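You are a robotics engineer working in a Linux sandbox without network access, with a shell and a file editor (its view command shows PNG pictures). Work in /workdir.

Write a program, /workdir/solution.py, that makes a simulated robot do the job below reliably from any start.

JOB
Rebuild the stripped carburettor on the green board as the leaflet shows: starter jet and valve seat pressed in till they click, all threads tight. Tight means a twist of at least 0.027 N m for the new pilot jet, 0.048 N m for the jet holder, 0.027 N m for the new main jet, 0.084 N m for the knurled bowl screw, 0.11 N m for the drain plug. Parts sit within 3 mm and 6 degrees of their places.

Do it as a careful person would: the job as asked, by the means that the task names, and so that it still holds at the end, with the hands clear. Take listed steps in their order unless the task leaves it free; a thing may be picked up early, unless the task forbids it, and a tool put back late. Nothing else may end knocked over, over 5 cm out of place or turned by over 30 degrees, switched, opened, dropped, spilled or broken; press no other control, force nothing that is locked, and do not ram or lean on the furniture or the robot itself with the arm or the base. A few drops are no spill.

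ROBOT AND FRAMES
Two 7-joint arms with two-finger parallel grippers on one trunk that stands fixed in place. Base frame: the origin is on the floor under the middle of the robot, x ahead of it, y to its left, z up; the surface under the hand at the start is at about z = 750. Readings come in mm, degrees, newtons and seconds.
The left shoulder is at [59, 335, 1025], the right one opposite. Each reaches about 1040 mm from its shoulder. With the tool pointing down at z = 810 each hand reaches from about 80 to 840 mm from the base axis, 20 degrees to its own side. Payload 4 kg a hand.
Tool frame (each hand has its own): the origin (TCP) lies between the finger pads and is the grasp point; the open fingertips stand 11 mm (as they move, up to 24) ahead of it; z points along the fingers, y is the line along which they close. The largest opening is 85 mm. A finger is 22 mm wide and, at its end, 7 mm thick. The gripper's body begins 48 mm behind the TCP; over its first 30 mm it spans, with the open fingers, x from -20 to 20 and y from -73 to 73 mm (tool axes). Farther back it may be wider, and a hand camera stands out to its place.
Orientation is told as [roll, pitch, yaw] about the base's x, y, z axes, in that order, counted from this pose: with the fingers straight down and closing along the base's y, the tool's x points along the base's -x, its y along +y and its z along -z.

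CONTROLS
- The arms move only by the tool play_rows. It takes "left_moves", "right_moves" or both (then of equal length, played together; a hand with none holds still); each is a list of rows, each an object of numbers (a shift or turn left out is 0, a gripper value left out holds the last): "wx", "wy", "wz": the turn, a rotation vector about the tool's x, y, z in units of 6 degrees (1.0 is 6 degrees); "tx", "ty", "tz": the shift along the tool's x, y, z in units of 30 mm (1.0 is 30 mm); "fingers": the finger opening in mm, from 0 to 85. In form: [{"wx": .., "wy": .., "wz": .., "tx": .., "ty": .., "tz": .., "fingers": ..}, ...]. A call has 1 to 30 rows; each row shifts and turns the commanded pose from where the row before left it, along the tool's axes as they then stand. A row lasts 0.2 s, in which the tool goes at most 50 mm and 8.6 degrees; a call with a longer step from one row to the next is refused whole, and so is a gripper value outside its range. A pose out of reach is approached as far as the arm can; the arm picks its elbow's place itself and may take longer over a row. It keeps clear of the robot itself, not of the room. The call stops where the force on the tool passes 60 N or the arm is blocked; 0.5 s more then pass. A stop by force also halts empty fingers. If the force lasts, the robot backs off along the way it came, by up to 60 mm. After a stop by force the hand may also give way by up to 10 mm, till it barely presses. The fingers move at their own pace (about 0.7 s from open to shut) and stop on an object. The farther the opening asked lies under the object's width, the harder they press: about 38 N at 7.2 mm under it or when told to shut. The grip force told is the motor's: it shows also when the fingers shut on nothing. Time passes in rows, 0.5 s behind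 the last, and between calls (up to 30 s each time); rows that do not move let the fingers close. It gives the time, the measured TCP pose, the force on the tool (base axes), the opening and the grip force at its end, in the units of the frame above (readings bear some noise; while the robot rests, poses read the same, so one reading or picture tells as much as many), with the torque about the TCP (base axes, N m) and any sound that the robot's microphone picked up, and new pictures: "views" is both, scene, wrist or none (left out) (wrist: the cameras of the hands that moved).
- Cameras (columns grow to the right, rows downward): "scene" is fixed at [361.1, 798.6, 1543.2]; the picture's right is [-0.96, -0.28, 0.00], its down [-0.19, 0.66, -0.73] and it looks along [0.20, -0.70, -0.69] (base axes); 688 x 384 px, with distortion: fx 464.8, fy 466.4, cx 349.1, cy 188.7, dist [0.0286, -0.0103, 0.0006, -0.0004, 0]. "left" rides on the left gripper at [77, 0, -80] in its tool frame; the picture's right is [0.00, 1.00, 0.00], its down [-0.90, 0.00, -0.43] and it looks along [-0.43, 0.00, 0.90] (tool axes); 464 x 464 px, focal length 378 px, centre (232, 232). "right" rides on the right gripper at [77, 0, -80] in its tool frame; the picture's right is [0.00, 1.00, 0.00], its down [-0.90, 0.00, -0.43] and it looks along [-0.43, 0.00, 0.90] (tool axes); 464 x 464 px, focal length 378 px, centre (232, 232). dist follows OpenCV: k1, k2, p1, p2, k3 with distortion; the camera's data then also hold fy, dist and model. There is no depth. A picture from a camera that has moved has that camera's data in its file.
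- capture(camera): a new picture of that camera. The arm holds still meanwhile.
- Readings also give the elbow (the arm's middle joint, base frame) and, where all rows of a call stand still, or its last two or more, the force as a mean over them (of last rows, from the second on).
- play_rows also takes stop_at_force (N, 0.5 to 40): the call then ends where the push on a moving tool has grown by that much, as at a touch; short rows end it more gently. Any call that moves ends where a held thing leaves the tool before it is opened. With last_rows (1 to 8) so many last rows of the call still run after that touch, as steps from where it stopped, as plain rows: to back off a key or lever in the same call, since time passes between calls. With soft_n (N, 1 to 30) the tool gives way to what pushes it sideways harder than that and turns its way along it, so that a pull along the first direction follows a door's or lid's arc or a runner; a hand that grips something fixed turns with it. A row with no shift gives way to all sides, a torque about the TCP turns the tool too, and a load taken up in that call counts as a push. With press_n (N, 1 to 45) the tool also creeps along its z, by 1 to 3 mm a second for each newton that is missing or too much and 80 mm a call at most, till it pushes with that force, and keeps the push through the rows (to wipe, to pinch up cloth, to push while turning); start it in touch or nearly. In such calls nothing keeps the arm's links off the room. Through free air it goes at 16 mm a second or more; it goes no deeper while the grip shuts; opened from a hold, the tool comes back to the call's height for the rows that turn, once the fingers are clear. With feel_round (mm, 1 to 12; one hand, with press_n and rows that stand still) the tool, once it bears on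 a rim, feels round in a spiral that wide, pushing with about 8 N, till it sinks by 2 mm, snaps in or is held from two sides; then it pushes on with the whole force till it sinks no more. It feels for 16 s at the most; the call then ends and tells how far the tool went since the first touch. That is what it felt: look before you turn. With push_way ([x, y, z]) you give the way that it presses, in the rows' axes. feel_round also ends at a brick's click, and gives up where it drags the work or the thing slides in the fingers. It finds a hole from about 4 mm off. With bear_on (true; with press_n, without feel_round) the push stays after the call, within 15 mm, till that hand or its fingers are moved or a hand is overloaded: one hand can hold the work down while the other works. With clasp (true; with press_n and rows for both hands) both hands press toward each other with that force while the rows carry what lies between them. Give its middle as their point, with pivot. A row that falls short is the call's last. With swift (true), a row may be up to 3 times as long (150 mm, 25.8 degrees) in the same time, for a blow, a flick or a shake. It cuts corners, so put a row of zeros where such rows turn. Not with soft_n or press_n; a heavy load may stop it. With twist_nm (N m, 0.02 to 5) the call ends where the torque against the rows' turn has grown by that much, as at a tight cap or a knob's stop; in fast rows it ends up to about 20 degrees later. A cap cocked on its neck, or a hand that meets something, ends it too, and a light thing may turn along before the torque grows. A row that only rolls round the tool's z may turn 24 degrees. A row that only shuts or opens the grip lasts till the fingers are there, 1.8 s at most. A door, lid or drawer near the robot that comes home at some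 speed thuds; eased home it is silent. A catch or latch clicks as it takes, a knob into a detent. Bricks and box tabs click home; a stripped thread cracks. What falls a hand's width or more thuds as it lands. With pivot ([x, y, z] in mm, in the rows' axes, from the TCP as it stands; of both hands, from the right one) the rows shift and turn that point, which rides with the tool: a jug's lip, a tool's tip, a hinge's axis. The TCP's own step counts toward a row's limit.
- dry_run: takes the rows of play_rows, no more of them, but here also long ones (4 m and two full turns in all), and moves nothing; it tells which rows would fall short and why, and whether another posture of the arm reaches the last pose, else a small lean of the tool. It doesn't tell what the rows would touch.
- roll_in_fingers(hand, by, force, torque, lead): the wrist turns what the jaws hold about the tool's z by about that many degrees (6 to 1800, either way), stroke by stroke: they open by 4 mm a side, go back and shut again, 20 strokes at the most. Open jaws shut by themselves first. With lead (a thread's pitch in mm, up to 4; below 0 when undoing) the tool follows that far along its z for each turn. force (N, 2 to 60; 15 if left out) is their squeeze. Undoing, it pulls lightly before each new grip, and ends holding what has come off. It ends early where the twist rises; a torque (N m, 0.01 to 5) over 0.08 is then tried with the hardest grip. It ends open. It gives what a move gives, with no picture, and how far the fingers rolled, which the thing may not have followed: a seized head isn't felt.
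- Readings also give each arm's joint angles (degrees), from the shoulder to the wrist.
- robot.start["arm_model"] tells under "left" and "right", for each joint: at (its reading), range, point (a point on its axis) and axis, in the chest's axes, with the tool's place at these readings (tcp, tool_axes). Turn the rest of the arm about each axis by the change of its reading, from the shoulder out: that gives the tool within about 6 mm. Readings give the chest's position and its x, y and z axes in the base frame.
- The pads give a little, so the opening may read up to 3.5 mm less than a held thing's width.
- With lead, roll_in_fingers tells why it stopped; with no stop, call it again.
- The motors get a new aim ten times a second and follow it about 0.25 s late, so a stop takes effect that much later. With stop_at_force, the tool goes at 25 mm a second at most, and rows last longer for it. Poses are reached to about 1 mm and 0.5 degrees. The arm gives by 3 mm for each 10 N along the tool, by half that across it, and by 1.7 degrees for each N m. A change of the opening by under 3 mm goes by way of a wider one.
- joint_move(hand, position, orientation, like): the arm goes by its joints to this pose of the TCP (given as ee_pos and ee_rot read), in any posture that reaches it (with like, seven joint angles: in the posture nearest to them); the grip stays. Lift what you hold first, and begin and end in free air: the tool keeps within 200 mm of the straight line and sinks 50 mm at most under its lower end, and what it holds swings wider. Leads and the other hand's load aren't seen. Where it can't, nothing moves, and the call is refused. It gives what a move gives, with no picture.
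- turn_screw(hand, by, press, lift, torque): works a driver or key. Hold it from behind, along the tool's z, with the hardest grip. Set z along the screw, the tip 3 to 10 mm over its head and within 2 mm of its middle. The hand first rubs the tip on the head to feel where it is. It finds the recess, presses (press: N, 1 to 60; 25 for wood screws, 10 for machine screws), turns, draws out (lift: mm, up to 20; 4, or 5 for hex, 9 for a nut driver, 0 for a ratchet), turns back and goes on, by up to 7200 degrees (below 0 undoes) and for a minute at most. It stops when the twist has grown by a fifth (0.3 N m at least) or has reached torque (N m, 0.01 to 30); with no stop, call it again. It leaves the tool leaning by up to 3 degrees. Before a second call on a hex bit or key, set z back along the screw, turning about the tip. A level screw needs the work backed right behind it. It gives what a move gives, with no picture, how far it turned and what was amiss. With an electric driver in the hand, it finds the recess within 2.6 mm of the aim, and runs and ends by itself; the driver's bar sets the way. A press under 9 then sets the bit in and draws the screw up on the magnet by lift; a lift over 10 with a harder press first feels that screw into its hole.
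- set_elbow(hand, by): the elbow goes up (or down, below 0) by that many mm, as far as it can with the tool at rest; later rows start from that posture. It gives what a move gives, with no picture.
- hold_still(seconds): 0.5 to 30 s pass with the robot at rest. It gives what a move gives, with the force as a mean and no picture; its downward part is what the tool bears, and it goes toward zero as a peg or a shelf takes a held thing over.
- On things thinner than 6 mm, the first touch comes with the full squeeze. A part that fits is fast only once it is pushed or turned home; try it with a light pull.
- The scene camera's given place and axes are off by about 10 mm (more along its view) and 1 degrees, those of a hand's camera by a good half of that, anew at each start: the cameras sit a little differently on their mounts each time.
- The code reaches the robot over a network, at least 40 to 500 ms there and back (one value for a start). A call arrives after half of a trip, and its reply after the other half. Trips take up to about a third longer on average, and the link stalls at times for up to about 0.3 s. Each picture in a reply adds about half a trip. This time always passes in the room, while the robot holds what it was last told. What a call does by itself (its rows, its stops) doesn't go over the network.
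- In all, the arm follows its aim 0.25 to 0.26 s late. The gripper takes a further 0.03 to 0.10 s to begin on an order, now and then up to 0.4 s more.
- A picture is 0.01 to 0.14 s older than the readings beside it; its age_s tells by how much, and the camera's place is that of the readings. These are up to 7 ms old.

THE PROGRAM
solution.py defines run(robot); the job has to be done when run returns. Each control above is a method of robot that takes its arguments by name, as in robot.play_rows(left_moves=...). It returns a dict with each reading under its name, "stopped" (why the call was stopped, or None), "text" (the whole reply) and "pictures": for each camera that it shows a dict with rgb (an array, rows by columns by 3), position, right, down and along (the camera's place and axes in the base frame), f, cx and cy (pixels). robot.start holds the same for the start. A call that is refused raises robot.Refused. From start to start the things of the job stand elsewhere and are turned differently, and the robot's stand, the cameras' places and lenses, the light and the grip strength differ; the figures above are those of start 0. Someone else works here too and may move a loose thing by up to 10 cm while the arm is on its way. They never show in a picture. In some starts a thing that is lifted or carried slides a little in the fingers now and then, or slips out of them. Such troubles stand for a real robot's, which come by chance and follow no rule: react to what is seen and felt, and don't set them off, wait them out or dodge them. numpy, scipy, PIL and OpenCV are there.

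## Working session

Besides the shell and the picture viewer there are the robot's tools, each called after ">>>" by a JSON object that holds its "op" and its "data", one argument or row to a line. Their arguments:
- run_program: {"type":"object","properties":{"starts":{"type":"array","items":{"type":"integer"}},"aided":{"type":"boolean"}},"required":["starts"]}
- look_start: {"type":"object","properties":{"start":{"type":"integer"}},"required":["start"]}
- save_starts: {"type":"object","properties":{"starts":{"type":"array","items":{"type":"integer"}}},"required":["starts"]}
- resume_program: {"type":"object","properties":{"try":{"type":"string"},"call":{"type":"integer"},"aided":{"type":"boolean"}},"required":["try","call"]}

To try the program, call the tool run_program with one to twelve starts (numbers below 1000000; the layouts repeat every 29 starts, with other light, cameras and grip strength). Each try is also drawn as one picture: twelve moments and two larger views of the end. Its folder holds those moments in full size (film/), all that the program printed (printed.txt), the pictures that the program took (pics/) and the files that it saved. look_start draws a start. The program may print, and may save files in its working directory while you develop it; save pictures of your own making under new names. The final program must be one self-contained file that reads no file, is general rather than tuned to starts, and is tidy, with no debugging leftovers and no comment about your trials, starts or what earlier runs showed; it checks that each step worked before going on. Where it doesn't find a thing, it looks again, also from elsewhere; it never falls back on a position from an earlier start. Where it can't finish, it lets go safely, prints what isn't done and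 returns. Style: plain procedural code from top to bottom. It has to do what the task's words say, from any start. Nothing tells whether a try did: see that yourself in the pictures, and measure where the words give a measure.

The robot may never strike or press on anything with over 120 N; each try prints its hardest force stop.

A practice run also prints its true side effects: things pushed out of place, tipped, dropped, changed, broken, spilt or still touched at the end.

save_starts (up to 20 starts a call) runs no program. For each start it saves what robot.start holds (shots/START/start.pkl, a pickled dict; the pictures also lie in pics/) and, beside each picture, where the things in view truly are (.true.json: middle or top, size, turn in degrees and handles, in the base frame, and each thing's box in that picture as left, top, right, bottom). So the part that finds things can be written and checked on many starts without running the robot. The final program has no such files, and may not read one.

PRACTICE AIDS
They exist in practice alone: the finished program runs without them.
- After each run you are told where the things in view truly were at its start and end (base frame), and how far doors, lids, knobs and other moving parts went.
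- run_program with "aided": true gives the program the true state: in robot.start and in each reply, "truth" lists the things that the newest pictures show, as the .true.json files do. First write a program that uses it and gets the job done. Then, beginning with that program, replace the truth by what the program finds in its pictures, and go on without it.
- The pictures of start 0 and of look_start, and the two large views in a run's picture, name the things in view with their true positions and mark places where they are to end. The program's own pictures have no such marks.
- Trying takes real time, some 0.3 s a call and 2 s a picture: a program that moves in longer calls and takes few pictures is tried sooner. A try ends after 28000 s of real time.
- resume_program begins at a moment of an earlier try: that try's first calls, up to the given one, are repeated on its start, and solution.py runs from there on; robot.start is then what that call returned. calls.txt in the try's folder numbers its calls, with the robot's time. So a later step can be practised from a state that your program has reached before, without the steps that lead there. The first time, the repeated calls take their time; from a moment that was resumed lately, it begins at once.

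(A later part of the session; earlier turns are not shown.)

```bash
cd /workdir && cat src/70_plan.py
```

```text
# ---------------------------------------------------------------- planning grips
# A hold is the tool's pose in the part's frame. In the frame of a part that lies on its side, x points up.

def home(name, foot=None):
    """The part's pose in the body's frame when it is home, or on its way there with its foot at this height."""
    (x, y), *_, final = PLACES[name]
    foot = final if foot is None else foot
    if name == COLLAR:
        return frame((foot, 0, BARREL_Z), turn(180 * Z) @ LYING)
    pose = frame((x, y, DECK + foot))
    if name != "float bowl" and "float bowl" in state["fitted"]:
        return state["fitted"]["float bowl"] @ inverse(home("float bowl")) @ pose
    return pose


def spins(pose, period):
    return [pose @ frame(rotation=turn(spin * Z)) for spin in range(0, 360, period)]


def upright_hold(name, lean, offset, rise=0.0):
    width, point, _ = GRIPS[name]
    axes = pointing_down(0, lean)
    rise += max(11 * np.sin(np.radians(abs(lean))) - 1.5, 0)
    return frame(point + rise * Z - axes @ [offset, 0, fingertip(width)], axes)


def sideways_hold(name, lean, height):
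    """The fingers just clear of the ground on which the part lies, and end at this height over its foot."""
    width, axes = GRIPS[name][0], pointing_down(0, lean)
    corners = np.array([(x, 0, fingertip(width)) for x in (-11, 11)]) @ axes.T
    return frame(np.array([max(1 - width / 2, -4), 0, height]) - corners.min(0), axes)


def flat_holds(name):
    """Holds for a thin part that lies on the ground, with the fingertips just over that, each with a cost."""
    return [(abs(lean) / 3 + abs(offset) / 4, upright_hold(name, lean, offset, 0.5 - GRIPS[name][1][2]))
            for lean, offset in ((0, 0), (0, -7), (0, 7), (12, -8.5), (-12, 8.5))]


def both_ways(name, holds):
    """These holds and, if the part looks different when turned half round, the same ones from its other side."""
    return [(cost, turned(hold, spin * Z, GRIPS[name][1])) for cost, hold in holds for spin in range(0, SYMMETRY.get(name, 1), 180)]


def fitting_holds(name):
    """The holds with which the part can be put in its place, each with a cost."""
    width, _, offset = GRIPS[name]
    if name == COLLAR:
        return [(abs(lean - 65) / 10 + (7 - depth) / 2, hold) for depth, lean in product((7, -2), (73, 65, 55, 45, 30))
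                for hold in spins(frame(rotation=pointing_down(0, lean)) @ frame((depth - fingertip(width)) * Z), 180)]
    leans = (0,) if name in PRESSED or name in THREADS and name not in SCREWS else (0, -10, 10, -20, 20)
    holds = [(abs(lean) / 5, upright_hold(name, lean, side)) for lean in leans for side in {offset, -offset}]
    if name in SCREWS:
        holds += [(lean / 5, hold) for lean in (45, 55, 65) for hold in spins(sideways_hold(name, lean, 47), 180)]
    if name in THIN:
        holds += [(cost + 6, hold) for cost, hold in flat_holds(name)]
    return both_ways(name, holds)


def lies_of(name, pose):
    """The poses in which the part looks the same as in this one."""
    if name == COLLAR and abs(pose[2, 2]) > 0.5:
        return spins(pose @ frame(rotation=turn(180 * X * (pose[2, 2] < 0))), 15)
    if abs(pose[2, 2]) > 0.5:
        return spins(pose, SYMMETRY.get(name, 15))
    lie = pose @ frame(rotation=turn(heading(pose[2, :2]) * Z))
    return [lie, lie @ frame(rotation=turn(180 * X))] if name == COLLAR else [lie]


def open_width(name):
    return GRIPS[name][0] * (1.16 if SYMMETRY.get(name) == 60 else 1) + (12 if size_of(name) > 24 else 6)


def on_body(pose):
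    return pose[2, 3] > BOARD_Z + 60


def lift_of(name, pose):
    return (60 if name in SCREWS else 25) * (way_out(name) if on_body(pose) else Z)


def best_poses(poses, gaps, solids, way, preferred_turn=None):
    """For each hand the cost of the best of these tool poses, and that pose. The hand comes and goes by this way."""
    best = {}
    for pose in poses:
        hands = [hand for hand in HANDS if reachable(hand, pose, 2) and reachable(hand, shifted(pose, way))]
        if hands:
            near = near_line(solids, pose[:3, 3], apply(pose, -300 * Z), 120)
            room = min(clearance(pose, gap, near) for gap in gaps)
            for hand in hands if room > 0.3 else ():
                turning = abs(wrist_turn(hand, pose) - (preferred_turn or present_wrist_turn(hand)))
                cost = 8 / min(room + 1, 9) + turning / (60 if preferred_turn else 300) + max(stretch(hand, pose) - 690, 0) / 20
                best[hand] = min(best.get(hand, (np.inf, None)), (cost, pose), key=lambda option: option[0])
    return best


def over_fingertips(name, target, hold):
    """The target, raised by as much as the fingertips stand out under the part."""
    tips = apply(target @ hold, [(x, 0, fingertip(GRIPS[name][0])) for x in (-11, 11)])
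    return shifted(target, max(apply(target, corners_of(name))[:, 2].min() - tips[:, 2].min(), 0) * Z)


def plan(name, pose, targets, holds, way=25 * Z, preferred_turn=None):
    """The best way to take the part from its pose to one of the targets, or None."""
    solids, width, lift, options = obstacles(name), GRIPS[name][0], lift_of(name, pose), []
    for cost, hold in sorted(holds, key=lambda hold: hold[0]):
        if options and cost > min(option["cost"] for option in options) - 2.5:
            break
        picks = best_poses([lie @ hold for lie in lies_of(name, pose)], (width, open_width(name)), solids, lift)
        puts = best_poses([over_fingertips(name, target, hold) @ hold for target in targets if picks],
                          (width, width + 4), solids, way, preferred_turn)
        options += [{"cost": cost + picks[hand][0] + puts[hand][0] + 0.5 * (hand != state["busy"]), "hand": hand, "name": name,
                     "pick": picks[hand][1], "target": puts[hand][1] @ inverse(hold), "grip": inverse(hold), "lift": lift}
                    for hand in picks.keys() & puts.keys()]
    return min(options, key=lambda option: option["cost"], default=None)


def way_out(name):
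    return state["body"][:3, 0] if name == COLLAR else Z


def plan_fitting(name, pose):
    body, (_, mouth, _, held, _) = state["body"], PLACES[name]
    if name not in RACKED and pose[2, 2] < 0.85:
        return None
    period = 360 if name == COLLAR else SYMMETRY[name] if SYMMETRY.get(name, 0) > 60 else 15
    rolled = name in THREADS and name not in SCREWS and not GRIPS[name][2]
    lowest = held if name in PRESSED or name in THREADS else held + 3.2
    return plan(name, pose, spins(body @ home(name, lowest), period), fitting_holds(name),
                (mouth - lowest + 6) * way_out(name), 335 if rolled else None)


def free_places(name, reserved=()):
    """A few poses on or beside the board with room around the part, the handiest for both arms first."""
    (x0, y0, _), (x1, y1, _) = corners_of(name).min(0), corners_of(name).max(0)
    column, solids, scored, places = blocks((x0, x1, y0, y1, 0, 100)), fixtures() + loose_solids(name), [], []
    stands = [solid for pose in (state["body"], *reserved) for solid in solids_at(STAND, pose)]
    for x, y, yaw in product(range(-105, 106, 15), range(-360, 361, 15), (0, 90) if name in LARGE else (0,)):
        spot = grounded(apply(state["board"], [x, y, 0])) + Z
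        pose = frame(spot, state["board"][:3, :3] @ turn(yaw * Z))
        solid = solids_at(column, pose)[0]
        apart = separation(solid, stands) + size_of(name) / 2
        if apart > 48 and (on_board(solid["corners"], 4).all() or not on_board(solid["corners"], -20).any()):
            room = separation(solid, near_line(solids, spot, spot, 100))
            reach = max(np.linalg.norm(spot - shoulder) for shoulder in state["shoulder"].values())
            if room > 14:
                scored.append((max(reach, 700) - 3 * min(room, 35) - 2 * min(apart, 80), pose))
    for _, pose in sorted(scored, key=lambda pair: pair[0]):
        if all(np.linalg.norm(pose[:3, 3] - other[:3, 3]) > 40 for other in places):
            places.append(pose)
    return places[:8]


def plan_relay(name, pose, reserved=()):
    """A way to put the part down again: off the reserved places, or so that it is a step nearer to being fitted."""
    places, length = free_places(name, reserved), np.ptp(corners_of(name)[:, 2])
    if pose[2, 2] < -0.5:
        toppling = [(rise, frame(rotation=turn(180 * X)) @ upright_hold(name, 0, offset, rise + 2 - length - GRIPS[name][1][2]))
                    for offset in (-6, 6) for rise in (0, 2)]
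        targets = [resting(name, turn(yaw * Z) @ turn(125 * Y), place[:3, 3], place[2, 3] + 1)
                   for place in places[:2] for yaw in range(0, 360, 30)]
        return plan(name, pose, targets, toppling)
    standing = [(abs(lean) / 8 + abs(offset) / 4 + rise / 2, upright_hold(name, lean, offset, rise - abs(lean) / 10))
                for lean, offset, rise in product((0, -15, 15, -30, 30, -45, 45), (0, -5, 5, -8, 8, -9.5, 9.5), (0, 2.5))]
    standing = flat_holds(name) if name in THIN else both_ways(name, standing)
    righting = [(abs(lean - 30) / 10, hold) for lean in (30, 40, 50)
                for hold in spins(sideways_hold(name, lean, min(length - 7.5 - lean / 4, 1)), 180)]
    sideways = [(abs(lean - 90) / 10 + abs(shift) / 4, hold) for lean in (90, 75, 105) for shift in (0, -4, 4, -8, 8)
                for hold in spins(sideways_hold(name, lean, length * 0.6 - 10 + shift), 180)]
    for place in places:
        if reserved or plan_fitting(name, place):
            way = plan(name, pose, spins(place, 180 if name in LARGE else 15), standing if pose[2, 2] > 0.5 else righting)
            if way:
                return way
    for place in places if pose[2, 2] < 0.5 else ():
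        targets = [resting(name, turn(yaw * Z) @ LYING, place[:3, 3], place[2, 3]) for yaw in range(0, 360, 30)]
        way = plan(name, pose, [target for target in targets if plan(name, target, spins(places[0], 15), righting[:2])], sideways)
        if way:
            return way
    return None


def crowded(body):
    """The loose parts that the hand cannot get at when the body stands at this pose."""
    solids = solids_at(joined(STAND, blocks((-55, 68, -32, 32, 0, DECK + 40))), body)
    return {name for name, guess in likeliest(state["guesses"]).items()
            if np.linalg.norm(guess["pose"][:3, 3] - body[:3, 3]) < 170 and name != COLLAR and guess["pose"][2, 2] > 0.8
            and not any(clearance(lie @ upright_hold(name, lean, 0), open_width(name), solids) > 2
                        for lean in ((0,) if name in RACKED else (0, 15, -15)) for lie in lies_of(name, guess["pose"]))}


def workable(body, spare):
    """Whether the hands reach all places on the body when it stands at this pose."""
    def reach(hands, name):
        point = apply(body @ home(name), GRIPS[name][1] + 28 * Z)
        return any(stretch(hand, frame(point, TOOL_DOWN)) < ARM_REACH - spare for hand in hands)

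    collar = [body @ home(COLLAR, 85) @ hold for _, hold in fitting_holds(COLLAR)[2:6]]
    return (reach(["right"], "drain plug") and all(reach(HANDS, name) for name in (*PRESSED, *THREADS))
            and any(reachable("right", pose, spare) for pose in collar))


def plan_body_move():
    """The way, just over the board, to a near workable pose of the body, and the loose parts that stand in it."""
    body, options, best = state["body"], [], (np.inf, None, None)
    points = {name: apply(guess["pose"], corners_of(name)) for name, guess in likeliest(state["guesses"]).items()}
    racks = np.vstack([apply(state["board"], RACKS["edges"][:, :3]), *[points.pop(name) for name in RACKED if name in points]])
    stuck = crowded(body) | set(RACKED)

    def room(pose, among):
        return (abs(apply(inverse(pose), among)[:, :2]) - [60, 55]).max(1).min()

    def free(way, among, at_end):
        return room(way[-1], among) > at_end and min(room(pose, among) for pose in way) > min(room(body, among) - 1, 6)

    for x, y in product(range(-180, 81, 10), range(-200, 201, 10)):
        place = body[:3, 3] + [x, y, 0]
        left, right = (np.linalg.norm((place - state["shoulder"][hand])[:2]) for hand in HANDS)
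        if on_board(place, 62) and right < 690:
            options += [(np.hypot(x, y) + abs(spin) + 60 * (left > 675), x, y, spin) for spin in range(-150, 151, 15)]
    for cost, x, y, spin in sorted(options):
        if cost > best[0]:
            break
        way = [frame(body[:3, 3] + [s * x, s * y, 0], turn(s * spin * Z) @ body[:3, :3]) for s in np.linspace(0.125, 1, 8)]
        if free(way, racks, 8) and workable(way[-1], 10):
            blockers = {name for name in points if not free(way, points[name], 16)}
            if cost + 70 * len(blockers) < best[0] and not (blockers := blockers | crowded(way[-1])) & stuck:
                cost += sum(70 + size_of(name) for name in blockers)
                best = min(best, (cost, way, sorted(blockers)), key=lambda option: option[0])
    return best[1:]
```

```bash
cd /workdir && cat src/80_handle.py
```

```text
# ---------------------------------------------------------------- taking and putting

def advance(hand, way, distance, force=5.0):
    """Go this far along the way, the last of it slowly. Returns whether something was touched."""
    local, quick = tool(hand)[:3, :3].T @ way, int(max(distance - 8, 0) // 3)
    slow = int((distance - 3 * quick) // 1.2) + 1
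    return play(hand, [row(3 * local)] * quick + [row((distance - 3 * quick) / slow * local)] * slow, stop_at_force=force)


def rise(hand, height):
    move(hand, leaned(hand, shifted(tool(hand), height * Z)))


def has_hold(hand, name):
    return max(GRIPS[name][0] - 5, 1.5) < opening(hand) < open_width(name) - 3 and state["now"][hand + "_grip_force"] > 2


def see_grip(view, spread, slides=(0,)):
    """Find how the held part sits in the fingers: within the spread of where it was taken, or slid down from there."""
    name, taken = state["held"]["name"], state["held"]["taken"]
    if not has_hold(view["hand"], name):
        raise Trouble("it has slipped out of the fingers")
    local = dict(view, nominal=inverse(view["tool"]) @ view["nominal"], mount=None,
                 gripper=solids_at(blocks(*finger_blocks(view["gap"])), np.eye(4)))
    pivot = frame(apply(inverse(taken), (fingertip(view["gap"]) - 4) * Z))
    shape, fits = placed(SHAPES[name], inverse(pivot)), []
    for slide in slides:
        start = shifted(taken @ pivot, -slide * view["tool"][2, :3])
        pose, match = fit_pose([local], shape, start, [*spread, 0.4, 2, 0.5], (4, 3, 2, 1.5))
        fits.append((match - 0.04 * (slide > 0), pose @ inverse(pivot)))
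    match, pose = max(fits, key=lambda fit: fit[0])
    if match > 0.25:
        straight = size_of(name) < 20 and angle_between(pose[:3, 2], taken[:3, 2]) < 4
        state["held"]["grip"] = frame(pose[:3, 3], taken[:3, :3]) if straight else pose


def take(way):
    """Go down from above the part, grip it and lift it."""
    hand, name, goal = way["hand"], way["name"], way["pick"]
    origin, up = goal @ way["grip"], unit(way["lift"])
    width = GRIPS[name][0]
    if not advance(hand, -up, 24, 7):
        settle(hand, goal, 0.6)
    elif (tool(hand) - goal)[:3, 3] @ up > 2.5:
        raise Trouble("the fingers met something on their way down")
    if name in THIN and apply(inverse(way["grip"]), fingertip(width) * Z)[2] > 0:
        set_fingers(hand, width + 6)
        advance(hand, -up, 5, 2)
    set_fingers(hand, width - 3.5 if name in THIN else 0)
    forget(name, origin)
    if not has_hold(hand, name):
        state["empty"].append(centre(name, origin))
        raise Trouble("the fingers did not get it")
    view = look(hand)
    grip = shifted(way["grip"], (inverse(view["tool"]) @ goal)[:3, 3] * [1, 0, 1])
    state["held"] = {"name": name, "taken": grip, "grip": grip, "origin": origin}
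    see_grip(view, [1, 0.5, 0.3 if abs(goal[2, 2]) > 0.98 else 1.0])
    state["held"]["taken"] = state["held"]["grip"]
    move(hand, shifted(goal, way["lift"]))


def pick_up(name, planner):
    """Find the part and take it by the planner's way. A last look tells whether it was moved in the meantime."""
    doubted = np.zeros((4, 4))
    for _ in range(4):
        pose = find(name)
        way = planner(pose)
        if way is None:
            raise Trouble(f"there is no way to get at the {name}")
        hand, above = way["hand"], shifted(way["pick"], 25 * unit(way["lift"]))
        travel(hand, above, open_width(name))
        settle(hand, above, 0.7)
        merit, _ = refine([look(hand)], name, pose, [1, 1, 0.3, 1, 1, 1], fixtures() + loose_solids(name))
        if merit > 0.3 or np.linalg.norm((pose - doubted)[:3, 3]) < 3:
            take(way)
            return way
        doubted = pose
    raise Trouble(f"the {name} does not stay in its place")


def release(hand):
    name = state["held"]["name"]
    state["held"] = None
    set_fingers(hand, open_width(name) - 1.5)
    rise(hand, 25)


def put_down(hand, target):
    name, lift = state["held"]["name"], lift_of(state["held"]["name"], target)
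    above = leaned(hand, shifted(target @ inverse(state["held"]["grip"]), lift))
    travel(hand, above)
    settle(hand, above, 0.7)
    advance(hand, -unit(lift), np.linalg.norm(lift) + 4)
    pose = target if name in RACKED else tool(hand) @ state["held"]["grip"]
    release(hand)
    remember(name, pose)


def let_go():
    """Put back what the hand holds, or note where it was lost; then take the hand up."""
    hand, held = state["busy"], state["held"]
    if hand:
        call("hold_still", seconds=1.0)
        if held and has_hold(hand, held["name"]):
            put_down(hand, held["origin"])
        elif held:
            state["lost"] = centre(held["name"], tool(hand) @ held["grip"])
            if np.linalg.norm((state["lost"] - centre(held["name"], held["origin"]))[:2]) < 30:
                remember(held["name"], held["origin"])
        state["held"] = None
        if state["now"][hand + "_grip_force"] > 2:
            set_fingers(hand, opening(hand) + 7)
        move(hand, raised(hand, tool(hand)))


def carry_body(way):
    """Take the body by its flange and carry it along the way, just over the board."""
    options = []
    for hand, hold in product(HANDS, spins(frame((DECK - 12 + fingertip(62)) * Z, TOOL_DOWN), 180)):
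        poses = [pose @ hold for pose in (state["body"], *way)]
        turns = np.array([wrist_turn(hand, pose) for pose in poses])
        if abs(turns - 180).max() < 166 and abs(np.diff(turns)).max() < 90:
            options.append((max(stretch(hand, pose) for pose in poses), hand, [leaned(hand, pose) for pose in poses]))
    if not options:
        raise Trouble("the wrist cannot turn the body that far")
    _, hand, poses = min(options, key=lambda option: option[0])
    travel(hand, leaned(hand, shifted(poses[0], 40 * Z)), 85)
    move(hand, shifted(poses[0], 15 * Z))
    if advance(hand, -Z, 15, 7):
        raise Trouble("the fingers met something beside the body's flange")
    settle(hand, poses[0], 1.0)
    set_fingers(hand, 0)
    if not 56 < opening(hand) < 66:
        raise Trouble("the fingers did not get the body's flange")
    move(hand, *[shifted(pose, 8 * Z) for pose in poses], poses[-1], step=12)
    set_fingers(hand, 80)
    rise(hand, 45)
    state["body"] = way[-1]
    look_at_body()


def make_room():
    """Bring the body to where the hands can work on it and get at the parts around it."""
    for _ in range(5):
        if workable(state["body"], 4) and not crowded(state["body"]):
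            return
        way, blockers = plan_body_move()
        if way is None:
            return
        for name in blockers:
            relay = pick_up(name, lambda pose: plan_relay(name, pose, way))
            put_down(relay["hand"], relay["target"])
        if not blockers:
            carry_body(way)


def fetch(name):
    """Take the part so that it can be fitted, by way of other spots if it stands badly for that."""
    for _ in range(4):
        way = pick_up(name, lambda pose: plan_fitting(name, pose) or plan_relay(name, pose))
        if on_body(way["target"]):
            return way
        put_down(way["hand"], way["target"])
    raise Trouble("it could not be stood up")


# ---------------------------------------------------------------- fitting

def insert(way):
    """Bring the held part over its place, correct by what the camera shows, and feel it in."""
    hand, name, held = way["hand"], way["name"], state["held"]
    _, mouth, inside, lowest, _ = PLACES[name]
    spin = (inverse(state["body"] @ home(name)) @ way["target"])[:3, :3]
    stages = [mouth + 3, *[inside + 5] * (mouth - inside > 17), lowest - 2]

    def goal(foot, aside=(0, 0)):
        return state["body"] @ home(name, foot) @ frame((*aside, 0), spin) @ inverse(held["grip"])

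    travel(hand, leaned(hand, goal(mouth + 20)))
    for attempt, aside in enumerate([(0, 0)] * 4 + [*ring(1.6, sides=4), (0, 0), *ring(3, sides=5)]):
        view = look(hand)
        see_grip(view, [0.3, 0.5, 0.7], (0, 2, 4, 6))
        refit_body([view], None, solids_at(SHAPES[name], view["tool"] @ held["grip"]))
        move(hand, goal(mouth + 3, aside))
        for start, end in zip(stages, stages[1:]):
            settle(hand, goal(start, aside), 0.4)
            if advance(hand, -way_out(name), start - end, 12 if name == COLLAR else 5):
                break
        x, y, foot = (inverse(state["body"] @ home(name, 0)) @ tool(hand) @ held["grip"])[:3, 3]
        if foot < inside and (np.hypot(x, y) < 0.9 or inside < mouth - 1 or attempt > 2) and has_hold(hand, name):
            return
        move(hand, goal(mouth + 6, aside), step=10)
    raise Trouble("it does not go in")


def press_on(name, force):
    """Press on the part's top with the shut fingertips. Returns whether they met it at the right height."""
    top, solids = state["body"] @ home(name) @ frame(corners_of(name)[:, 2].max() * Z), obstacles(name)
    options = [(cost + abs(x) / 20 + abs(y) / 5 + (hand != state["busy"]), hand, pose)
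               for x, y in product((0, -3, 3, -6, 6), (0, -2, 2))
               for hand, (cost, pose) in best_poses([spun @ frame((x, y, fingertip(0) - 0.5), TOOL_DOWN) for spun in spins(top, 15)],
                                                    (0,), solids, 20 * Z).items()]
    if not options:
        raise Trouble(f"there is no room to press on the {name}")
    _, hand, pose = min(options, key=lambda option: option[0])
    travel(hand, shifted(pose, 20 * Z), 0)
    settle(hand, shifted(pose, 9 * Z), 0.6)
    advance(hand, -Z, 10, 3)
    play(hand, [row()] * 8, press_n=force)
    height = tool(hand)[2, 3] - pose[2, 3]
    rise(hand, 25)
    return -2 < height < 3


def press_home(name):
    """Press the part till it has clicked in, and not popped out since."""
    for force in (8, 14, 22):
        down = press_on(name, force)
        if down and state["unlatched"] <= 0:
            return True
    return down


def press_again():
    """A pop tells that a pressed part has come out of its catch. The valve seat can be pressed through its needle."""
    fitted = state["fitted"]
    names = ["float needle" if "float needle" in fitted else "valve seat"] * ("twin float" not in fitted) + ["starter jet"]
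    for force, name in product((10, 14, 18), names):
        if state["unlatched"] > 0 and name in fitted and "float bowl" not in fitted:
            press_on(name, force)
    if state["unlatched"] > 0:
        print("A pressed part may not be in its catch.")


def stroke(hand, name, sweep, pivot, twist):
    """Shut the fingers and turn the part, following its thread. Returns the degrees turned and whether the twist rose."""
    count, before = int(np.ceil(sweep / (8 if pivot else 23.5))), present_wrist_turn(hand)
    rows = [row(THREADS[name][0] * sweep / 360 / count * Z, sweep / count * Z)] * count
    options = {key: value for key, value in (("pivot", pivot), ("twist_nm", twist)) if value}
    stopped = play(hand, [row(fingers=0)] + rows, **options)
    return before - present_wrist_turn(hand), stopped


def turning_pose(hand, name, foot):
    """The tool's pose for turning the part: midway through a short stroke, or at the start of a long one."""
    axis, offset = state["body"] @ home(name, foot), GRIPS[name][2]
    if not offset:
        return min((spun @ upright_hold(name, 0, 0) for spun in spins(axis, 5)), key=lambda pose: abs(wrist_turn(hand, pose) - 340))
    poses = [spun @ upright_hold(name, 0, side) for spun, side in zip(spins(axis, 180), (offset, -offset))]
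    return min((pose for pose in poses if abs(wrist_turn(hand, pose) - 180) < 125),
               key=lambda pose: abs(wrist_turn(hand, pose) - present_wrist_turn(hand)))


def short_stroke(hand, name, pose, twist):
    """Grip anew and turn the part by as much as its neighbours leave room for."""
    axis, gap = (state["body"] @ home(name))[:3, 3], open_width(name) - 1
    if abs(wrap(yaw_of(pose) - yaw_of(tool(hand)))) > 45:
        set_fingers(hand, gap)
        rise(hand, 25)
        move(hand, shifted(pose, 25 * Z))
        settle(hand, shifted(pose, 25 * Z))
    move(hand, pose, turned(pose, 33 * Z, axis), first=[row(fingers=gap)])
    settle(hand, turned(pose, 33 * Z, axis), 0.8)
    return stroke(hand, name, 66, [*map(float, apply(inverse(pose), axis)[:2]), 0.0], twist)


def long_stroke(hand, name, point, twist):
    """Open, roll the wrist back by whole sixths of a turn, grip anew at this point and turn the part."""
    back = 60 * max((345 - present_wrist_turn(hand)) // 60, 0)
    count = int(np.ceil(back / 23.5))
    play(hand, [row(fingers=open_width(name) - 1)] + [row(rotation=-back / max(count, 1) * Z)] * count)
    settle(hand, frame(point, pointing_down(yaw_of(tool(hand)))), 0.8)
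    return stroke(hand, name, min(300, present_wrist_turn(hand) - 12), None, twist)


def screw_home(name):
    """Turn the part stroke by stroke. Returns whether it is tight: the twist has stopped strokes in a row early."""
    final, (pitch, degrees, twist), offset = PLACES[name][-1], THREADS[name], GRIPS[name][2]
    hand, early, aside = state["busy"], 0, np.zeros(3)
    if state["held"]:
        pivot, state["held"] = [*map(float, state["held"]["grip"][:2, 3]), 0.0], None
        state["turned"], _ = stroke(hand, name, min(24 if offset else 230, present_wrist_turn(hand) - 12), pivot, None)
    else:
        hand = min(HANDS, key=lambda other: stretch(other, turning_pose(other, name, final)) > ARM_REACH - 4 or 0.5 * (other != hand))
        pose = turning_pose(hand, name, final + 5)
        travel(hand, leaned(hand, shifted(pose, 20 * Z)), open_width(name) - 1)
        settle(hand, leaned(hand, shifted(pose, 20 * Z)))
        move(hand, pose)
    tight, most = False, max(state["turned"], degrees) + 900
    while not tight and state["turned"] < most:
        to_go = degrees - state["turned"]
        pose = turning_pose(hand, name, final + max(pitch * to_go / 360 - 0.5, 0.4))
        limit = twist if to_go > -300 else 0.75 * twist
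        if offset:
            done, stopped = short_stroke(hand, name, pose, limit if to_go < 350 else None)
        else:
            done, stopped = long_stroke(hand, name, pose[:3, 3] + aside, limit)
            pull = np.array(state["now"][hand + "_contact_force"]) * [1, 1, 0]
            aside += 0.2 * pull * (1 - 3 / max(np.linalg.norm(pull), 3))
        if opening(hand) < GRIPS[name][0] / 2:
            break
        state["turned"] += done
        early = (early + 1 if done < 50 else 1) if stopped else 0
        tight = early >= (2 if to_go - done < 100 else 5)
    set_fingers(hand, open_width(name) - 1)
    rise(hand, 25)
    return tight


def see_fitted(name):
    """Look at the part's place. Returns the merit of the best fit there and that pose."""
    large = size_of(name) > 24 and name not in SCREWS
    top = apply(state["body"] @ home(name), corners_of(name)[:, 2].max() * Z)
    views = look_closely(top[None], [] if large else fixtures(name), 200 if large else 165)
    refit_body(views, name, solids_at(SHAPES[name], state["body"] @ home(name)))
    return fit_at_place(views, name)


def fit_at_place(views, name):
    final, large = PLACES[name][-1], size_of(name) > 24 and name not in SCREWS
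    spread, others = [1.5, 1.5, 1.5, 3, 3, 3] if large else [0.5, 0.5, 1.5, 1, 1, 15], solids_at(assembly(name), state["body"])
    tries = [spun for higher in (0, 2.5, 5) for spun in spins(state["body"] @ home(name, final + higher), 20)
             [:3 if SYMMETRY.get(name) == 60 else 1]]
    tries += [pose @ frame((x, y, 0)) for pose in tries[1:] for x, y in ring(6, sides=4) if large]
    return max((refine(views, name, pose, spread, others) for pose in tries), key=lambda fit: fit[0])


def check_fitted(name):
    """Whether the part is seen at home. If it is missing, or lies askew and cannot be driven home, it counts as loose again."""
    merit, pose = see_fitted(name)
    miss = inverse(state["body"] @ home(name)) @ pose
    if merit > 0.3 and np.linalg.norm(miss[:3, 3]) < 2.5 and angle_between(miss[:3, 2], Z) < 5:
        state["fitted"][name] = home(name) @ frame(miss[:3, 3] * [1, 1, 0], turn(yaw_of(miss) * Z))
        return True
    if merit <= 0.3 or name not in (*THREADS, *PRESSED):
        del state["fitted"][name]
        state["lost"] = pose[:3, 3]
        if merit > 0.3:
            remember(name, pose, [1, 1, 1, 3, 3, 3])
    return False


def recover(name):
    """After a trouble: free the hand, find the body again, and see whether a part that was lost has dropped into its place."""
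    let_go()
    try:
        look_at_body()
    except Trouble:
        find_body()
    place = (state["body"] @ home(name))[:3, 3]
    if state["lost"] is not None and np.linalg.norm((state["lost"] - place)[:2]) < 20 and see_fitted(name)[0] > 0.45:
        state["fitted"][name], state["turned"], state["lost"] = home(name), 0.0, None


def fit_part(name):
    """Fit the part and check it. Returns whether it is home."""
    troubled, state["unlatched"], state["lost"] = False, int(name in PRESSED), None
    for _ in range(8):
        try:
            if troubled:
                recover(name)
            if (troubled or not state["fitted"]) and "drain plug" not in state["fitted"]:
                make_room()
            troubled = False
            if name not in state["fitted"]:
                insert(fetch(name))
                state["fitted"][name], state["turned"] = home(name), 0.0
                if name in SCREWS or name not in THREADS:
                    release(state["busy"])
            firm = press_home(name) if name in PRESSED else screw_home(name) if name in THREADS else True
            if check_fitted(name) and firm:
                press_again()
                return True
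            print(f"The {name} is not home yet.")
        except Trouble as trouble:
            print(f"Trouble with the {name}: {trouble}.")
            troubled = True
    return False


def run(robot):
    begin(robot)
    to_do = list(PLACES)
    try:
        state["board"] = board_from_colour([make_view(robot.start["pictures"][hand], hand, tool(hand), opening(hand))
                                            for hand in HANDS])
        park("right")
        state["busy"] = "left"
        views = find_body()
        for name, pose in RACKED.items():
            remember(name, state["board"] @ pose)
        search(views, [name for name in SIGHTING if name not in RACKED], fixtures() + loose_solids())
        while to_do and fit_part(to_do[0]):
            to_do.pop(0)
    except Trouble as trouble:
        print(f"Giving up: {trouble}.")
    try:
        let_go()
        if state["busy"]:
            park(state["busy"])
    except Trouble as trouble:
        print(f"The hand could not be taken aside: {trouble}.")
    print("Not fitted: " + ", ".join(to_do) + "." if to_do else "The carburettor is rebuilt.")
```

```bash
cd /workdir && cat runs/030_start348/log.txt | cut -c1-200; cat runs/030_start348/printed.txt | tail; cat lg; cat src/dev_log.py src/dev_drop.py
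```

```text
 258.8 TEST touch,0 [ 561. -146.  762.]
 260.4   advance touched [-0.1  0.5  0.9]
 260.4      touch tip z 761.7 w 24.2 g 0.1 F [-0.1  0.5  0.9]
 261.6      shut tip z 761.6 w 0.0 g 20.6 F [-0.3 -0.1 -0.2]
 262.4      lifted tip z 781.9 w 0.0 g 20.1 F [ 0.4  0.5 -0.2]
 262.4      truth (array([ 605., -262.,  772.]), 0, -90.0)
 269.6    STOP stopped in row 1 (right hand): the held thing left the tool; the commanded pose is now the measured one
 269.6 trouble stopped in row 1 (right hand): the held thing left the tool; the commanded pose is now the measured one
 278.9 trouble the arm does not reach its goal
 280.0    STOP stopped in row 3 (right hand): the held thing left the tool; the commanded pose is now the measured one
 280.0 trouble stopped in row 3 (right hand): the held thing left the tool; the commanded pose is now the measured one
 287.6 trouble the arm does not reach its goal
 294.2    STOP stopped in row 1 (right hand): the force on the tool passed its limit at 60 N (the readings are from after the stop); the commanded pose is now the measured one
 294.2 trouble stopped in row 1 (right hand): the force on the tool passed its limit at 60 N (the readings are from after the stop); the commanded pose is now the measured one
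 299.9    STOP stopped in row 1 (right hand): the force on the tool passed its limit at 60 N (the readings are from after the stop); the commanded pose is now the measured one
 299.9 trouble stopped in row 1 (right hand): the force on the tool passed its limit at 60 N (the readings are from after the stop); the commanded pose is now the measured one
 311.9 trouble the arm does not reach its goal
 321.1 trouble the arm does not reach its goal
#!/bin/sh
d=$(ls -d /workdir/runs/*_start$1 | tail -1)
echo "== $d"; cut -c1-${W:-260} $d/log.txt | sed 's/  */ /g; s/\[ /[/g; s/ \]/]/g; s/array//g'

# ---- development harness
import os, time, pickle, builtins, traceback
np.set_printoptions(suppress=True, precision=1, linewidth=200)
START=int(os.getcwd().split('start')[-1]) if '_start' in os.getcwd() else 0
PICS=[]; TRUTH={}; T0=time.time()
TN={'stripped carburettor body':'body','washed float bowl':'float bowl','new pilot jet':'pilot jet','float valve seat':'valve seat','new main jet':'main jet','bowl gasket':'gasket','float bowl':'clutter'}
def log(*a):
    with open('log.txt','a') as f: f.write('%6.1f '%state['now']['t']+' '.join(str(x) for x in a)+'\n')
def print(*a):
    builtins.print('%.0f'%state['now']['t'],*a); log('PRINT',*a)
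def wrapd(name,after=None,before=None):
    f=globals()[name]
    def g(*a,**k):
        if before: before(*a,**k)
        r=f(*a,**k)
        if after: after(r,*a,**k)
        return r
    globals()[name]=g
def tcentre(name):
    t=TRUTH.get(name); return None if t is None else (np.array(t['centre']),t['tilt'],t['yaw'])
_call=call
def call(name,**a):
    t0=time.time(); s0=state['now']['t']; r=_call(name,**a)
    with open('times.txt','a') as f: f.write('%s %.2f %.2f\n'%(name,time.time()-t0,state['now']['t']-s0))
    if r.get('heard'): log('   HEARD',r['heard'])
    st=r.get('stopped')
    if st and 'as much as was asked' not in st and 'twist_nm' not in a: log('   STOP',st[:200])
    t=r.get('truth')
    for x in (t['things'] if isinstance(t,dict) else t or []): TRUTH[TN.get(x['name'],x['name'])]=x
    if name=='capture':
        p=r['pictures'][a['camera']]; q={k:p[k] for k in('position','right','down','along','f','cx','cy')}; h=a['camera']
        PICS.append(dict(q,png=cv2.imencode('.png',p['rgb'])[1],tool=tool(h),hand=h,w=opening(h),t=state['now']['t'],truth=t,body=state['body'],board=state.get('board'),mount=dict(state['mount']),held=dict(state['held']) if state['held'] else None,fitted=dict(state['fitted']),guesses=list(state['guesses'])))
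    if name=='play_rows':
        h='left' if 'left_moves' in a else 'right'
        with open('joints.txt','a') as f: f.write('%s %.1f %s %s %s %s %s %s\n'%(h,r['t'],r[h+'_ee_pos'],r[h+'_ee_rot'],r[h+'_joint angles'],r[h+'_gripper_width'],r[h+'_contact_force'],r[h+'_torque']))
    return r
def F(h): return np.array(state['now'][h+'_contact_force'])
def rel(p): return (inverse(state['body'])@p)[:3,3]-DECK*Z
wrapd('calibrate',lambda r,h,v: log('calibrate',h,state['mount'][h]))
wrapd('survey',lambda r,*a: log('survey',a,len(r)))
wrapd('body_from_survey',lambda r,*a: log('body',r[0] is not None and (r[0][:3,3],round(yaw_of(r[0]))),'%.2f'%r[1],tcentre('body')))
def gl(G): return '; '.join('%s %.2f %s%s'%(g['name'],g['merit'],centre(g['name'],g['pose']),' T%.0f'%angle_between(g['pose'][:3,2],Z) if g['pose'][2,2]<.999 else '') for g in G)
wrapd('search',lambda r,v,names,o,*a: log('search #%d'%len(PICS),a[:1],gl(g for n,g in likeliest(state['guesses']).items() if n in names)))
wrapd('inspect',lambda r,g: log('inspect #%d'%len(PICS),g['name'],'->',gl(sorted([q for q in state['guesses'] if same_place(q,g)],key=lambda q:-q['merit'])[:3]),'| true',tcentre(g['name'])))
wrapd('carry_body',lambda r,w: log('carried',state['body'][:3,3]-w[-1][:3,3],'%.1f'%wrap(yaw_of(state['body'])-yaw_of(w[-1]))),lambda w: log('carry body',w[-1][:3,3]-state['body'][:3,3],'%.0f'%wrap(yaw_of(w[-1])-yaw_of(state['body']))))
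wrapd('take',None,lambda w: log('TAKE',w['name'],w['hand'],'hover %.2f'%LM[0],'cost %.1f lean %.0f u %.0f grip %s'%(w['cost'],angle_between(w['pick'][:3,2],-Z),wrist_turn(w['hand'],w['pick']),w['grip'][:3,3]),'-> relay %s'%w['target'][:3,3] if w['target'][2,3]<820 else ''))
import collections
FITS=collections.deque(maxlen=4); FIT=[]
def _fp(r,v,s,p,*a,**k): FITS.append((p,*r)); FIT[:]=FITS
wrapd('fit_pose',_fp)
def _g(r,v,*s):
    p0,p=state['held']['taken'],state['held']['grip']; m=' '.join('%.2f'%f[2] for f in FIT[-(4 if len(s)>1 else 1):]); h=v['hand']; n=state['held']['name']; t=tcentre(n)
    log('  grip #%d d %s tilt %.1f m %s w %.1f g %.0f'%(len(PICS),p[:3,3]-p0[:3,3],angle_between(p[:3,2],p0[:3,2]),m,opening(h),state['now'][h+'_grip_force']),t and 'true-est %s T%s'%(v['tool'][:3,:3].T@(t[0]-centre(n,v['tool']@state['held']['grip'])),t[1]))
wrapd('see_grip',_g)
_rb=refit_body
def refit_body(v,a=None,o=()):
    p0=state["body"]; FITS.clear()
    try: _rb(v,a,o)
    finally:
        p=state["body"]; log('  body #%d d %s %.1f m %.2f %.2f'%(len(PICS),(inverse(p0)@p)[:3,3],yaw_of(inverse(p0)@p),FIT[0][2],max(f[2] for f in FIT[1:])))
def _a(r,h,w,d,f=5):
    if state['held']: log('  advance',r,'foot',rel(tool(h)@state['held']['grip']) if tool(h)[2,3]>830 else (tool(h)@state['held']['grip'])[:3,3],'F',F(h))
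    elif r: log('  advance touched',F(h))
wrapd('advance',_a)
wrapd('press_on',lambda r,n,f: log('  pressed',n,f,r,PH[0]))
PH=[None]
wrapd('play',lambda r,h,rows,**o: 'press_n' in o and PH.__setitem__(0,(rel(tool(h)@frame(fingertip(0)*Z)),F(h))))
LM=[0]
wrapd('refine',lambda r,*a: LM.__setitem__(0,r[0]))
wrapd('release',None,lambda h: log('  release foot',rel(tool(h)@state['held']['grip']),F(h)))
ST=[]
def _s(r,h,n,sw,p,tw): ST.append('%.0f%s'%(r[0],'!' if r[1] else '')+('(%.2f)'%state['now'][h+'_torque'][2] if r[1] or abs(state['now'][h+'_torque'][2])>.035 else '')+('[F%.0f]'%np.linalg.norm(F(h)) if np.linalg.norm(F(h))>6 else '')); state['tot']=state.get('tot',0)+r[0]
wrapd('stroke',_s)
def _sh(r,n): log('  strokes',r,' '.join(ST),'total %.0f'%state.pop('tot',0)); ST.clear()
wrapd('screw_home',_sh)
def _f(r,n):
    m=inverse(state['body']@home(n))@r[1]; t=tcentre(n)
    log('  seen #%d'%len(PICS),n,'merit %.2f miss %s tilt %.1f yaw %.0f'%(r[0],m[:3,3],angle_between(m[:3,2],Z),yaw_of(m)),t and 'true miss %s T%s'%(state['body'][:3,:3].T@(t[0]-centre(n,state['body']@home(n))),t[1]))
wrapd('see_fitted',_f)
_run=run
def run(robot):
    c0=time.process_time()
    try: _run(robot)
    except Exception: log(traceback.format_exc()); builtins.print('CRASH')
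    log('end real %.0f cpu %.0f pics %d'%(time.time()-T0,time.process_time()-c0,len(PICS)))
    pickle.dump(dict(pics=PICS,start=robot.start),open('data.pkl','wb'))

# ---- forced drops (development only)
LATE=['gasket','float bowl','copper washer']
EXP={
 0:(LATE,['gasket','copper washer']), 1:(['float needle:skip','gasket','float bowl','copper washer',COLLAR],['copper washer',COLLAR]),
 2:(['float bowl','first screw',COLLAR],['first screw',COLLAR]), 3:(['valve seat','float needle','twin float'],['valve seat','float needle','twin float']),
 4:(['float bowl','second screw','copper washer'],['float bowl','second screw','copper washer']),
 5:(['pilot jet','valve seat','jet holder','main jet'],[]), 6:(['valve seat','gasket',COLLAR],['gasket',COLLAR]),
 7:(['valve seat','float needle','jet holder','jet baffle'],['jet holder','jet baffle']), 8:(['jet holder','main jet','gasket'],['main jet','gasket'])}
WHICH={348:0,350:0,351:1,355:2,360:2,349:3,352:4,357:5,369:6,372:7,366:8,373:4}
ONLY,DROPS=EXP[WHICH.get(START,0)]; DROPS=list(DROPS)
RNG=np.random.default_rng(START)
_fit_part=fit_part
def fit_part(name):
    if name not in ONLY: return True
    t=state['now']['t']; r=t<1100 and _fit_part(name); log('RESULT',name,r,'%.0fs'%(state['now']['t']-t))
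    if not r: let_go()
    return True
_insert=insert
def insert(way):
    hand,name=way['hand'],way['name']
    if name in DROPS:
        DROPS.remove(name)
        move(hand,raised(hand,tool(hand))); goal=raised(hand,way['target']@inverse(way['grip'])); w=way_through(hand,[goal],10)
        move(hand,w[int(len(w)*RNG.uniform(.2,.65))]); log('DROP',name,tool(hand)[:3,3])
        try: set_fingers(hand,open_width(name))
        except Trouble: pass
        try: set_fingers(hand,0)
        except Trouble: pass
        raise Trouble('forced drop')
    return _insert(way)
_find=find
def find(name):
    if state['now']['t']>1250: raise Trouble('dev time limit')
    return _find(name)
_recover=recover
def recover(name):
    if state['now']['t']>1250: raise Trouble('dev time limit')
    return _recover(name)
```

```bash
cd /workdir && cut -c1-220 runs/029_start348/log.txt | sed 's/  */ /g' | sed -n 1,90p; sed -n '180,192p' runs/029_start348/calls.txt | cut -c1-150; wc -l runs/029_start348/calls.txt; head -3 runs/030_start348/calls.txt | cut -c1-150
```

```text
 12.5 calibrate left [ 0.5 4. 5.4 0.1 -0.2 0.2]
 33.9 calibrate right [ 3.3 -1.1 -11.6 0.3 0.3 -0.1]
 45.1 survey (300,) 16
 45.1 body (array([510.8, -25. , 762.4]), -210) 0.55 (array([508., -23., 830.]), 0, 150.0)
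 45.1 search #18 () jet baffle 0.77 [626.2 -50.1 768.5]; valve seat 0.74 [635.2 46.9 768.8]; main jet 0.70 [677. 255.1 767.8]; starter jet 0.68 [488. 129.1 772.1]; pilot jet 0.67 [648.2 173. 769.9]; jet holder 0.63 
 76.0 inspect #20 gasket -> gasket 1.19 [ 654.9 -179.6 771.8] | true (array([ 655., -180., 772.]), 0, -90.0)
 79.4 TAKE gasket right hover 0.88 cost 2.4 lean 1 u 75 grip [ 0. 0. 16.5] 
 86.2 grip #22 d [ 0.8 0.1 -1.4] tilt 1.5 m 0.57 w 59.2 g 5 true-est [ 1.7 -0.2 -0.8] T3
 89.8 DROP gasket [ 617. -135.7 962.7]
 90.9 HEARD thud
 92.5 PRINT Trouble with the gasket: forced drop.
 100.2 body #24 d [-0.1 -0.3 0.3] 0.0 m 0.60 0.60
 118.1 survey (240, array([ 617.2, -136.7, 947.7])) 6
 118.1 search #30 (0,) gasket 0.60 [ 614. -140.1 763.3]
 118.1 search #30 (10,) gasket 0.60 [ 614. -140.1 763.3]
 127.1 inspect #32 gasket -> gasket 0.65 [ 614.3 -139.1 763.8] | true (array([ 614., -140., 768.]), 9, -77.0)
 130.8 TAKE gasket right hover 0.67 cost 12.4 lean 0 u 83 grip [ 7. 0. 19.5] 
 138.5 advance touched [ 0.1 -0.4 0. ]
 139.6 grip #34 d [-0.1 -0.4 -0.3] tilt 0.8 m 0.33 w 58.4 g 4 true-est [ 1.1 0.7 -3.9] T9
 143.8 grip #35 d [ 0.6 -0.7 -1.8] tilt 1.3 m 0.48 0.34 0.41 0.36 w 58.4 g 4 true-est [ 0.1 1. -1.2] T9
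 143.8 body #35 d [-0.2 0.1 -0. ] 0.2 m 0.65 0.65
 150.5 advance False foot [ 1. -1.3 7.8] F [ 0.4 -0.7 -0.3]
 154.0 advance False foot [-0.1 0.3 3.6] F [0.8 1.3 2.8]
 154.0 release foot [-0.1 0.3 3.6] [0.8 1.3 2.8]
 161.2 body #37 d [-0.1 0.2 -0. ] -0.1 m 0.65 0.65
 161.2 seen #37 gasket merit 0.69 miss [ 0.2 -0.3 -0.7] tilt 0.6 yaw -0 true miss [ 0.1 -0.1 0.2] T0
 161.2 RESULT gasket True 116s
 166.6 inspect #39 float bowl -> float bowl 0.58 [ 484. -199.2 786.2] | true (array([ 484., -199., 786.]), 0, 60.0)
 170.5 TAKE float bowl right hover 0.54 cost 2.0 lean 0 u 42 grip [ 0. 0. 39.3] 
 177.1 grip #41 d [-1. 0.1 0.2] tilt 0.5 m 0.46 w 57.8 g 24 true-est [0.6 0.3 0.1] T0
 182.5 grip #42 d [ 0.3 0.2 -0.1] tilt 0.3 m 0.55 0.54 0.31 0.27 w 57.8 g 25 true-est [ 0.6 -0.5 0. ] T1
 182.5 body #42 d [ 0.3 -0.1 -0. ] 0.0 m 0.60 0.60
 189.3 advance False foot [-0.4 0.7 8.9] F [ 0.2 -0.5 -0.8]
 193.8 advance False foot [ 0.1 -0. 3.4] F [-0.6 -1.1 2.6]
 193.8 release foot [ 0.1 -0. 3.4] [-0.6 -1.1 2.6]
 200.2 body #44 d [-0. 0.1 -0. ] 0.0 m 0.58 0.58
 200.2 seen #44 float bowl merit 0.63 miss [ 0.4 -0. 0.6] tilt 0.2 yaw -0 true miss [-0.1 -0.1 0.5] T0
 200.2 RESULT float bowl True 39s
 206.1 inspect #46 copper washer -> copper washer 0.91 [ 604.7 -262.2 772. ] | true (array([ 605., -262., 772.]), 0, -90.0)
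 211.1 TAKE copper washer right hover 0.77 cost 3.3 lean 0 u 172 grip [ 0. 0. 21.9] 
 216.3 grip #48 d [-0.4 -0.1 0. ] tilt 0.0 m 0.82 w 16.9 g 8 true-est [ 0.5 0. -0. ] T0
 221.3 DROP copper washer [ 560.8 -145.3 962.6]
 223.2 HEARD thud
 224.4 PRINT Trouble with the copper washer: forced drop.
 232.0 body #50 d [ 0.4 -0.4 0.1] -0.0 m 0.47 0.47
 250.7 survey (240, array([ 559.4, -144.2, 941.4])) 6
 250.7 search #56 (0,) copper washer 0.67 [ 560.9 -146.1 763.2]
 250.7 search #56 (10,) copper washer 0.67 [ 560.9 -146.1 763.2]
 258.4 inspect #58 copper washer -> copper washer 0.58 [ 560.6 -146.3 762.6] | true (array([ 561., -146., 763.]), 0, -105.0)
 265.0 TAKE copper washer right hover 0.83 cost 19.3 lean 12 u 124 grip [-8.8 0. 25.6] 
 271.2 advance touched [ 0.1 0.5 -0.2]
 272.6 PRINT Trouble with the copper washer: the fingers did not get it.
 279.6 body #61 d [-0.3 0. 0.1] 0.2 m 0.52 0.52
 324.4 survey (300,) 16
 324.4 search #77 (0,) copper washer 0.53 [ 560.9 -145.9 763.2]
 339.9 inspect #79 copper washer -> copper washer 0.48 [ 560.9 -146.4 763. ]; copper washer 0.44 [ 560.9 -146.4 763. ] | true (array([ 561., -146., 763.]), 0, -105.0)
 375.9 TAKE copper washer right hover 0.65 cost 12.8 lean 0 u 234 grip [ 0. 0. 24.9] 
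 383.9 advance touched [ 0.2 0.7 -0.1]
 385.3 PRINT Trouble with the copper washer: the fingers did not get it.
 393.9 body #82 d [0.1 0.1 0.1] -0.2 m 0.48 0.47
 447.8 survey (300,) 16
 447.8 search #98 (0,) copper washer 0.39 [ 560.8 -146. 763.2]
 465.8 inspect #100 copper washer -> copper washer 0.37 [ 560.8 -146.1 762.8]; copper washer 0.34 [ 560.8 -146.2 762.8] | true (array([ 561., -146., 763.]), 0, -105.0)
 472.9 TAKE copper washer right hover 0.69 cost 13.3 lean 0 u 234 grip [ 0. 0. 24.9] 
 483.2 advance touched [-0.5 0.5 0.6]
 484.7 PRINT Trouble with the copper washer: the fingers did not get it.
 494.9 body #103 d [ 0. 0.1 -0. ] -0.1 m 0.51 0.49
 550.0 survey (300,) 16
 550.0 search #119 (0,) 
 625.3 survey (200,) 20
 625.3 search #139 (0,) 
 625.3 search #139 (10,) copper washer 0.34 [ 561.5 -146.1 763.2]
 647.6 inspect #141 copper washer -> | true (array([ 561., -146., 763.]), 0, -105.0)
 647.6 PRINT Trouble with the copper washer: it was not found.
 659.5 body #143 d [ 0.1 -0. 0. ] 0.3 m 0.54 0.54
 719.5 survey (300,) 16
 719.5 search #159 (0,) 
 793.0 survey (200,) 20
 793.0 search #179 (0,) 
 793.0 search #179 (10,) 
 793.0 PRINT Trouble with the copper washer: it was not found.
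 808.9 body #181 d [-0.1 -0.2 -0. ] -0.2 m 0.55 0.55
 874.8 survey (300,) 16
 874.8 search #197 (0,) 
 956.6 survey (200,) 20
 956.6 search #217 (0,) 
 956.6 search #217 (10,) copper washer 0.35 [ 561.4 -146.2 763.3]
 970.1 inspect #219 copper washer -> | true (array([ 561., -146., 763.]), 0, -105.0)
 970.1 PRINT Trouble with the copper washer: it was not found.
 979.3 body #221 d [-0. 0. 0.1] 0.1 m 0.51 0.51
180 249.4 s capture
181 250.7 s play_rows
182 250.8 s capture
183 253.9 s play_rows
184 253.9 s capture
185 255.2 s play_rows
186 258.4 s play_rows
187 258.4 s capture
188 261.6 s play_rows
189 263.5 s play_rows
190 264.3 s play_rows
191 265.0 s play_rows
192 265.1 s capture
667 runs/029_start348/calls.txt
1 0.9 s play_rows
2 4.5 s play_rows
3 6.5 s play_rows
```

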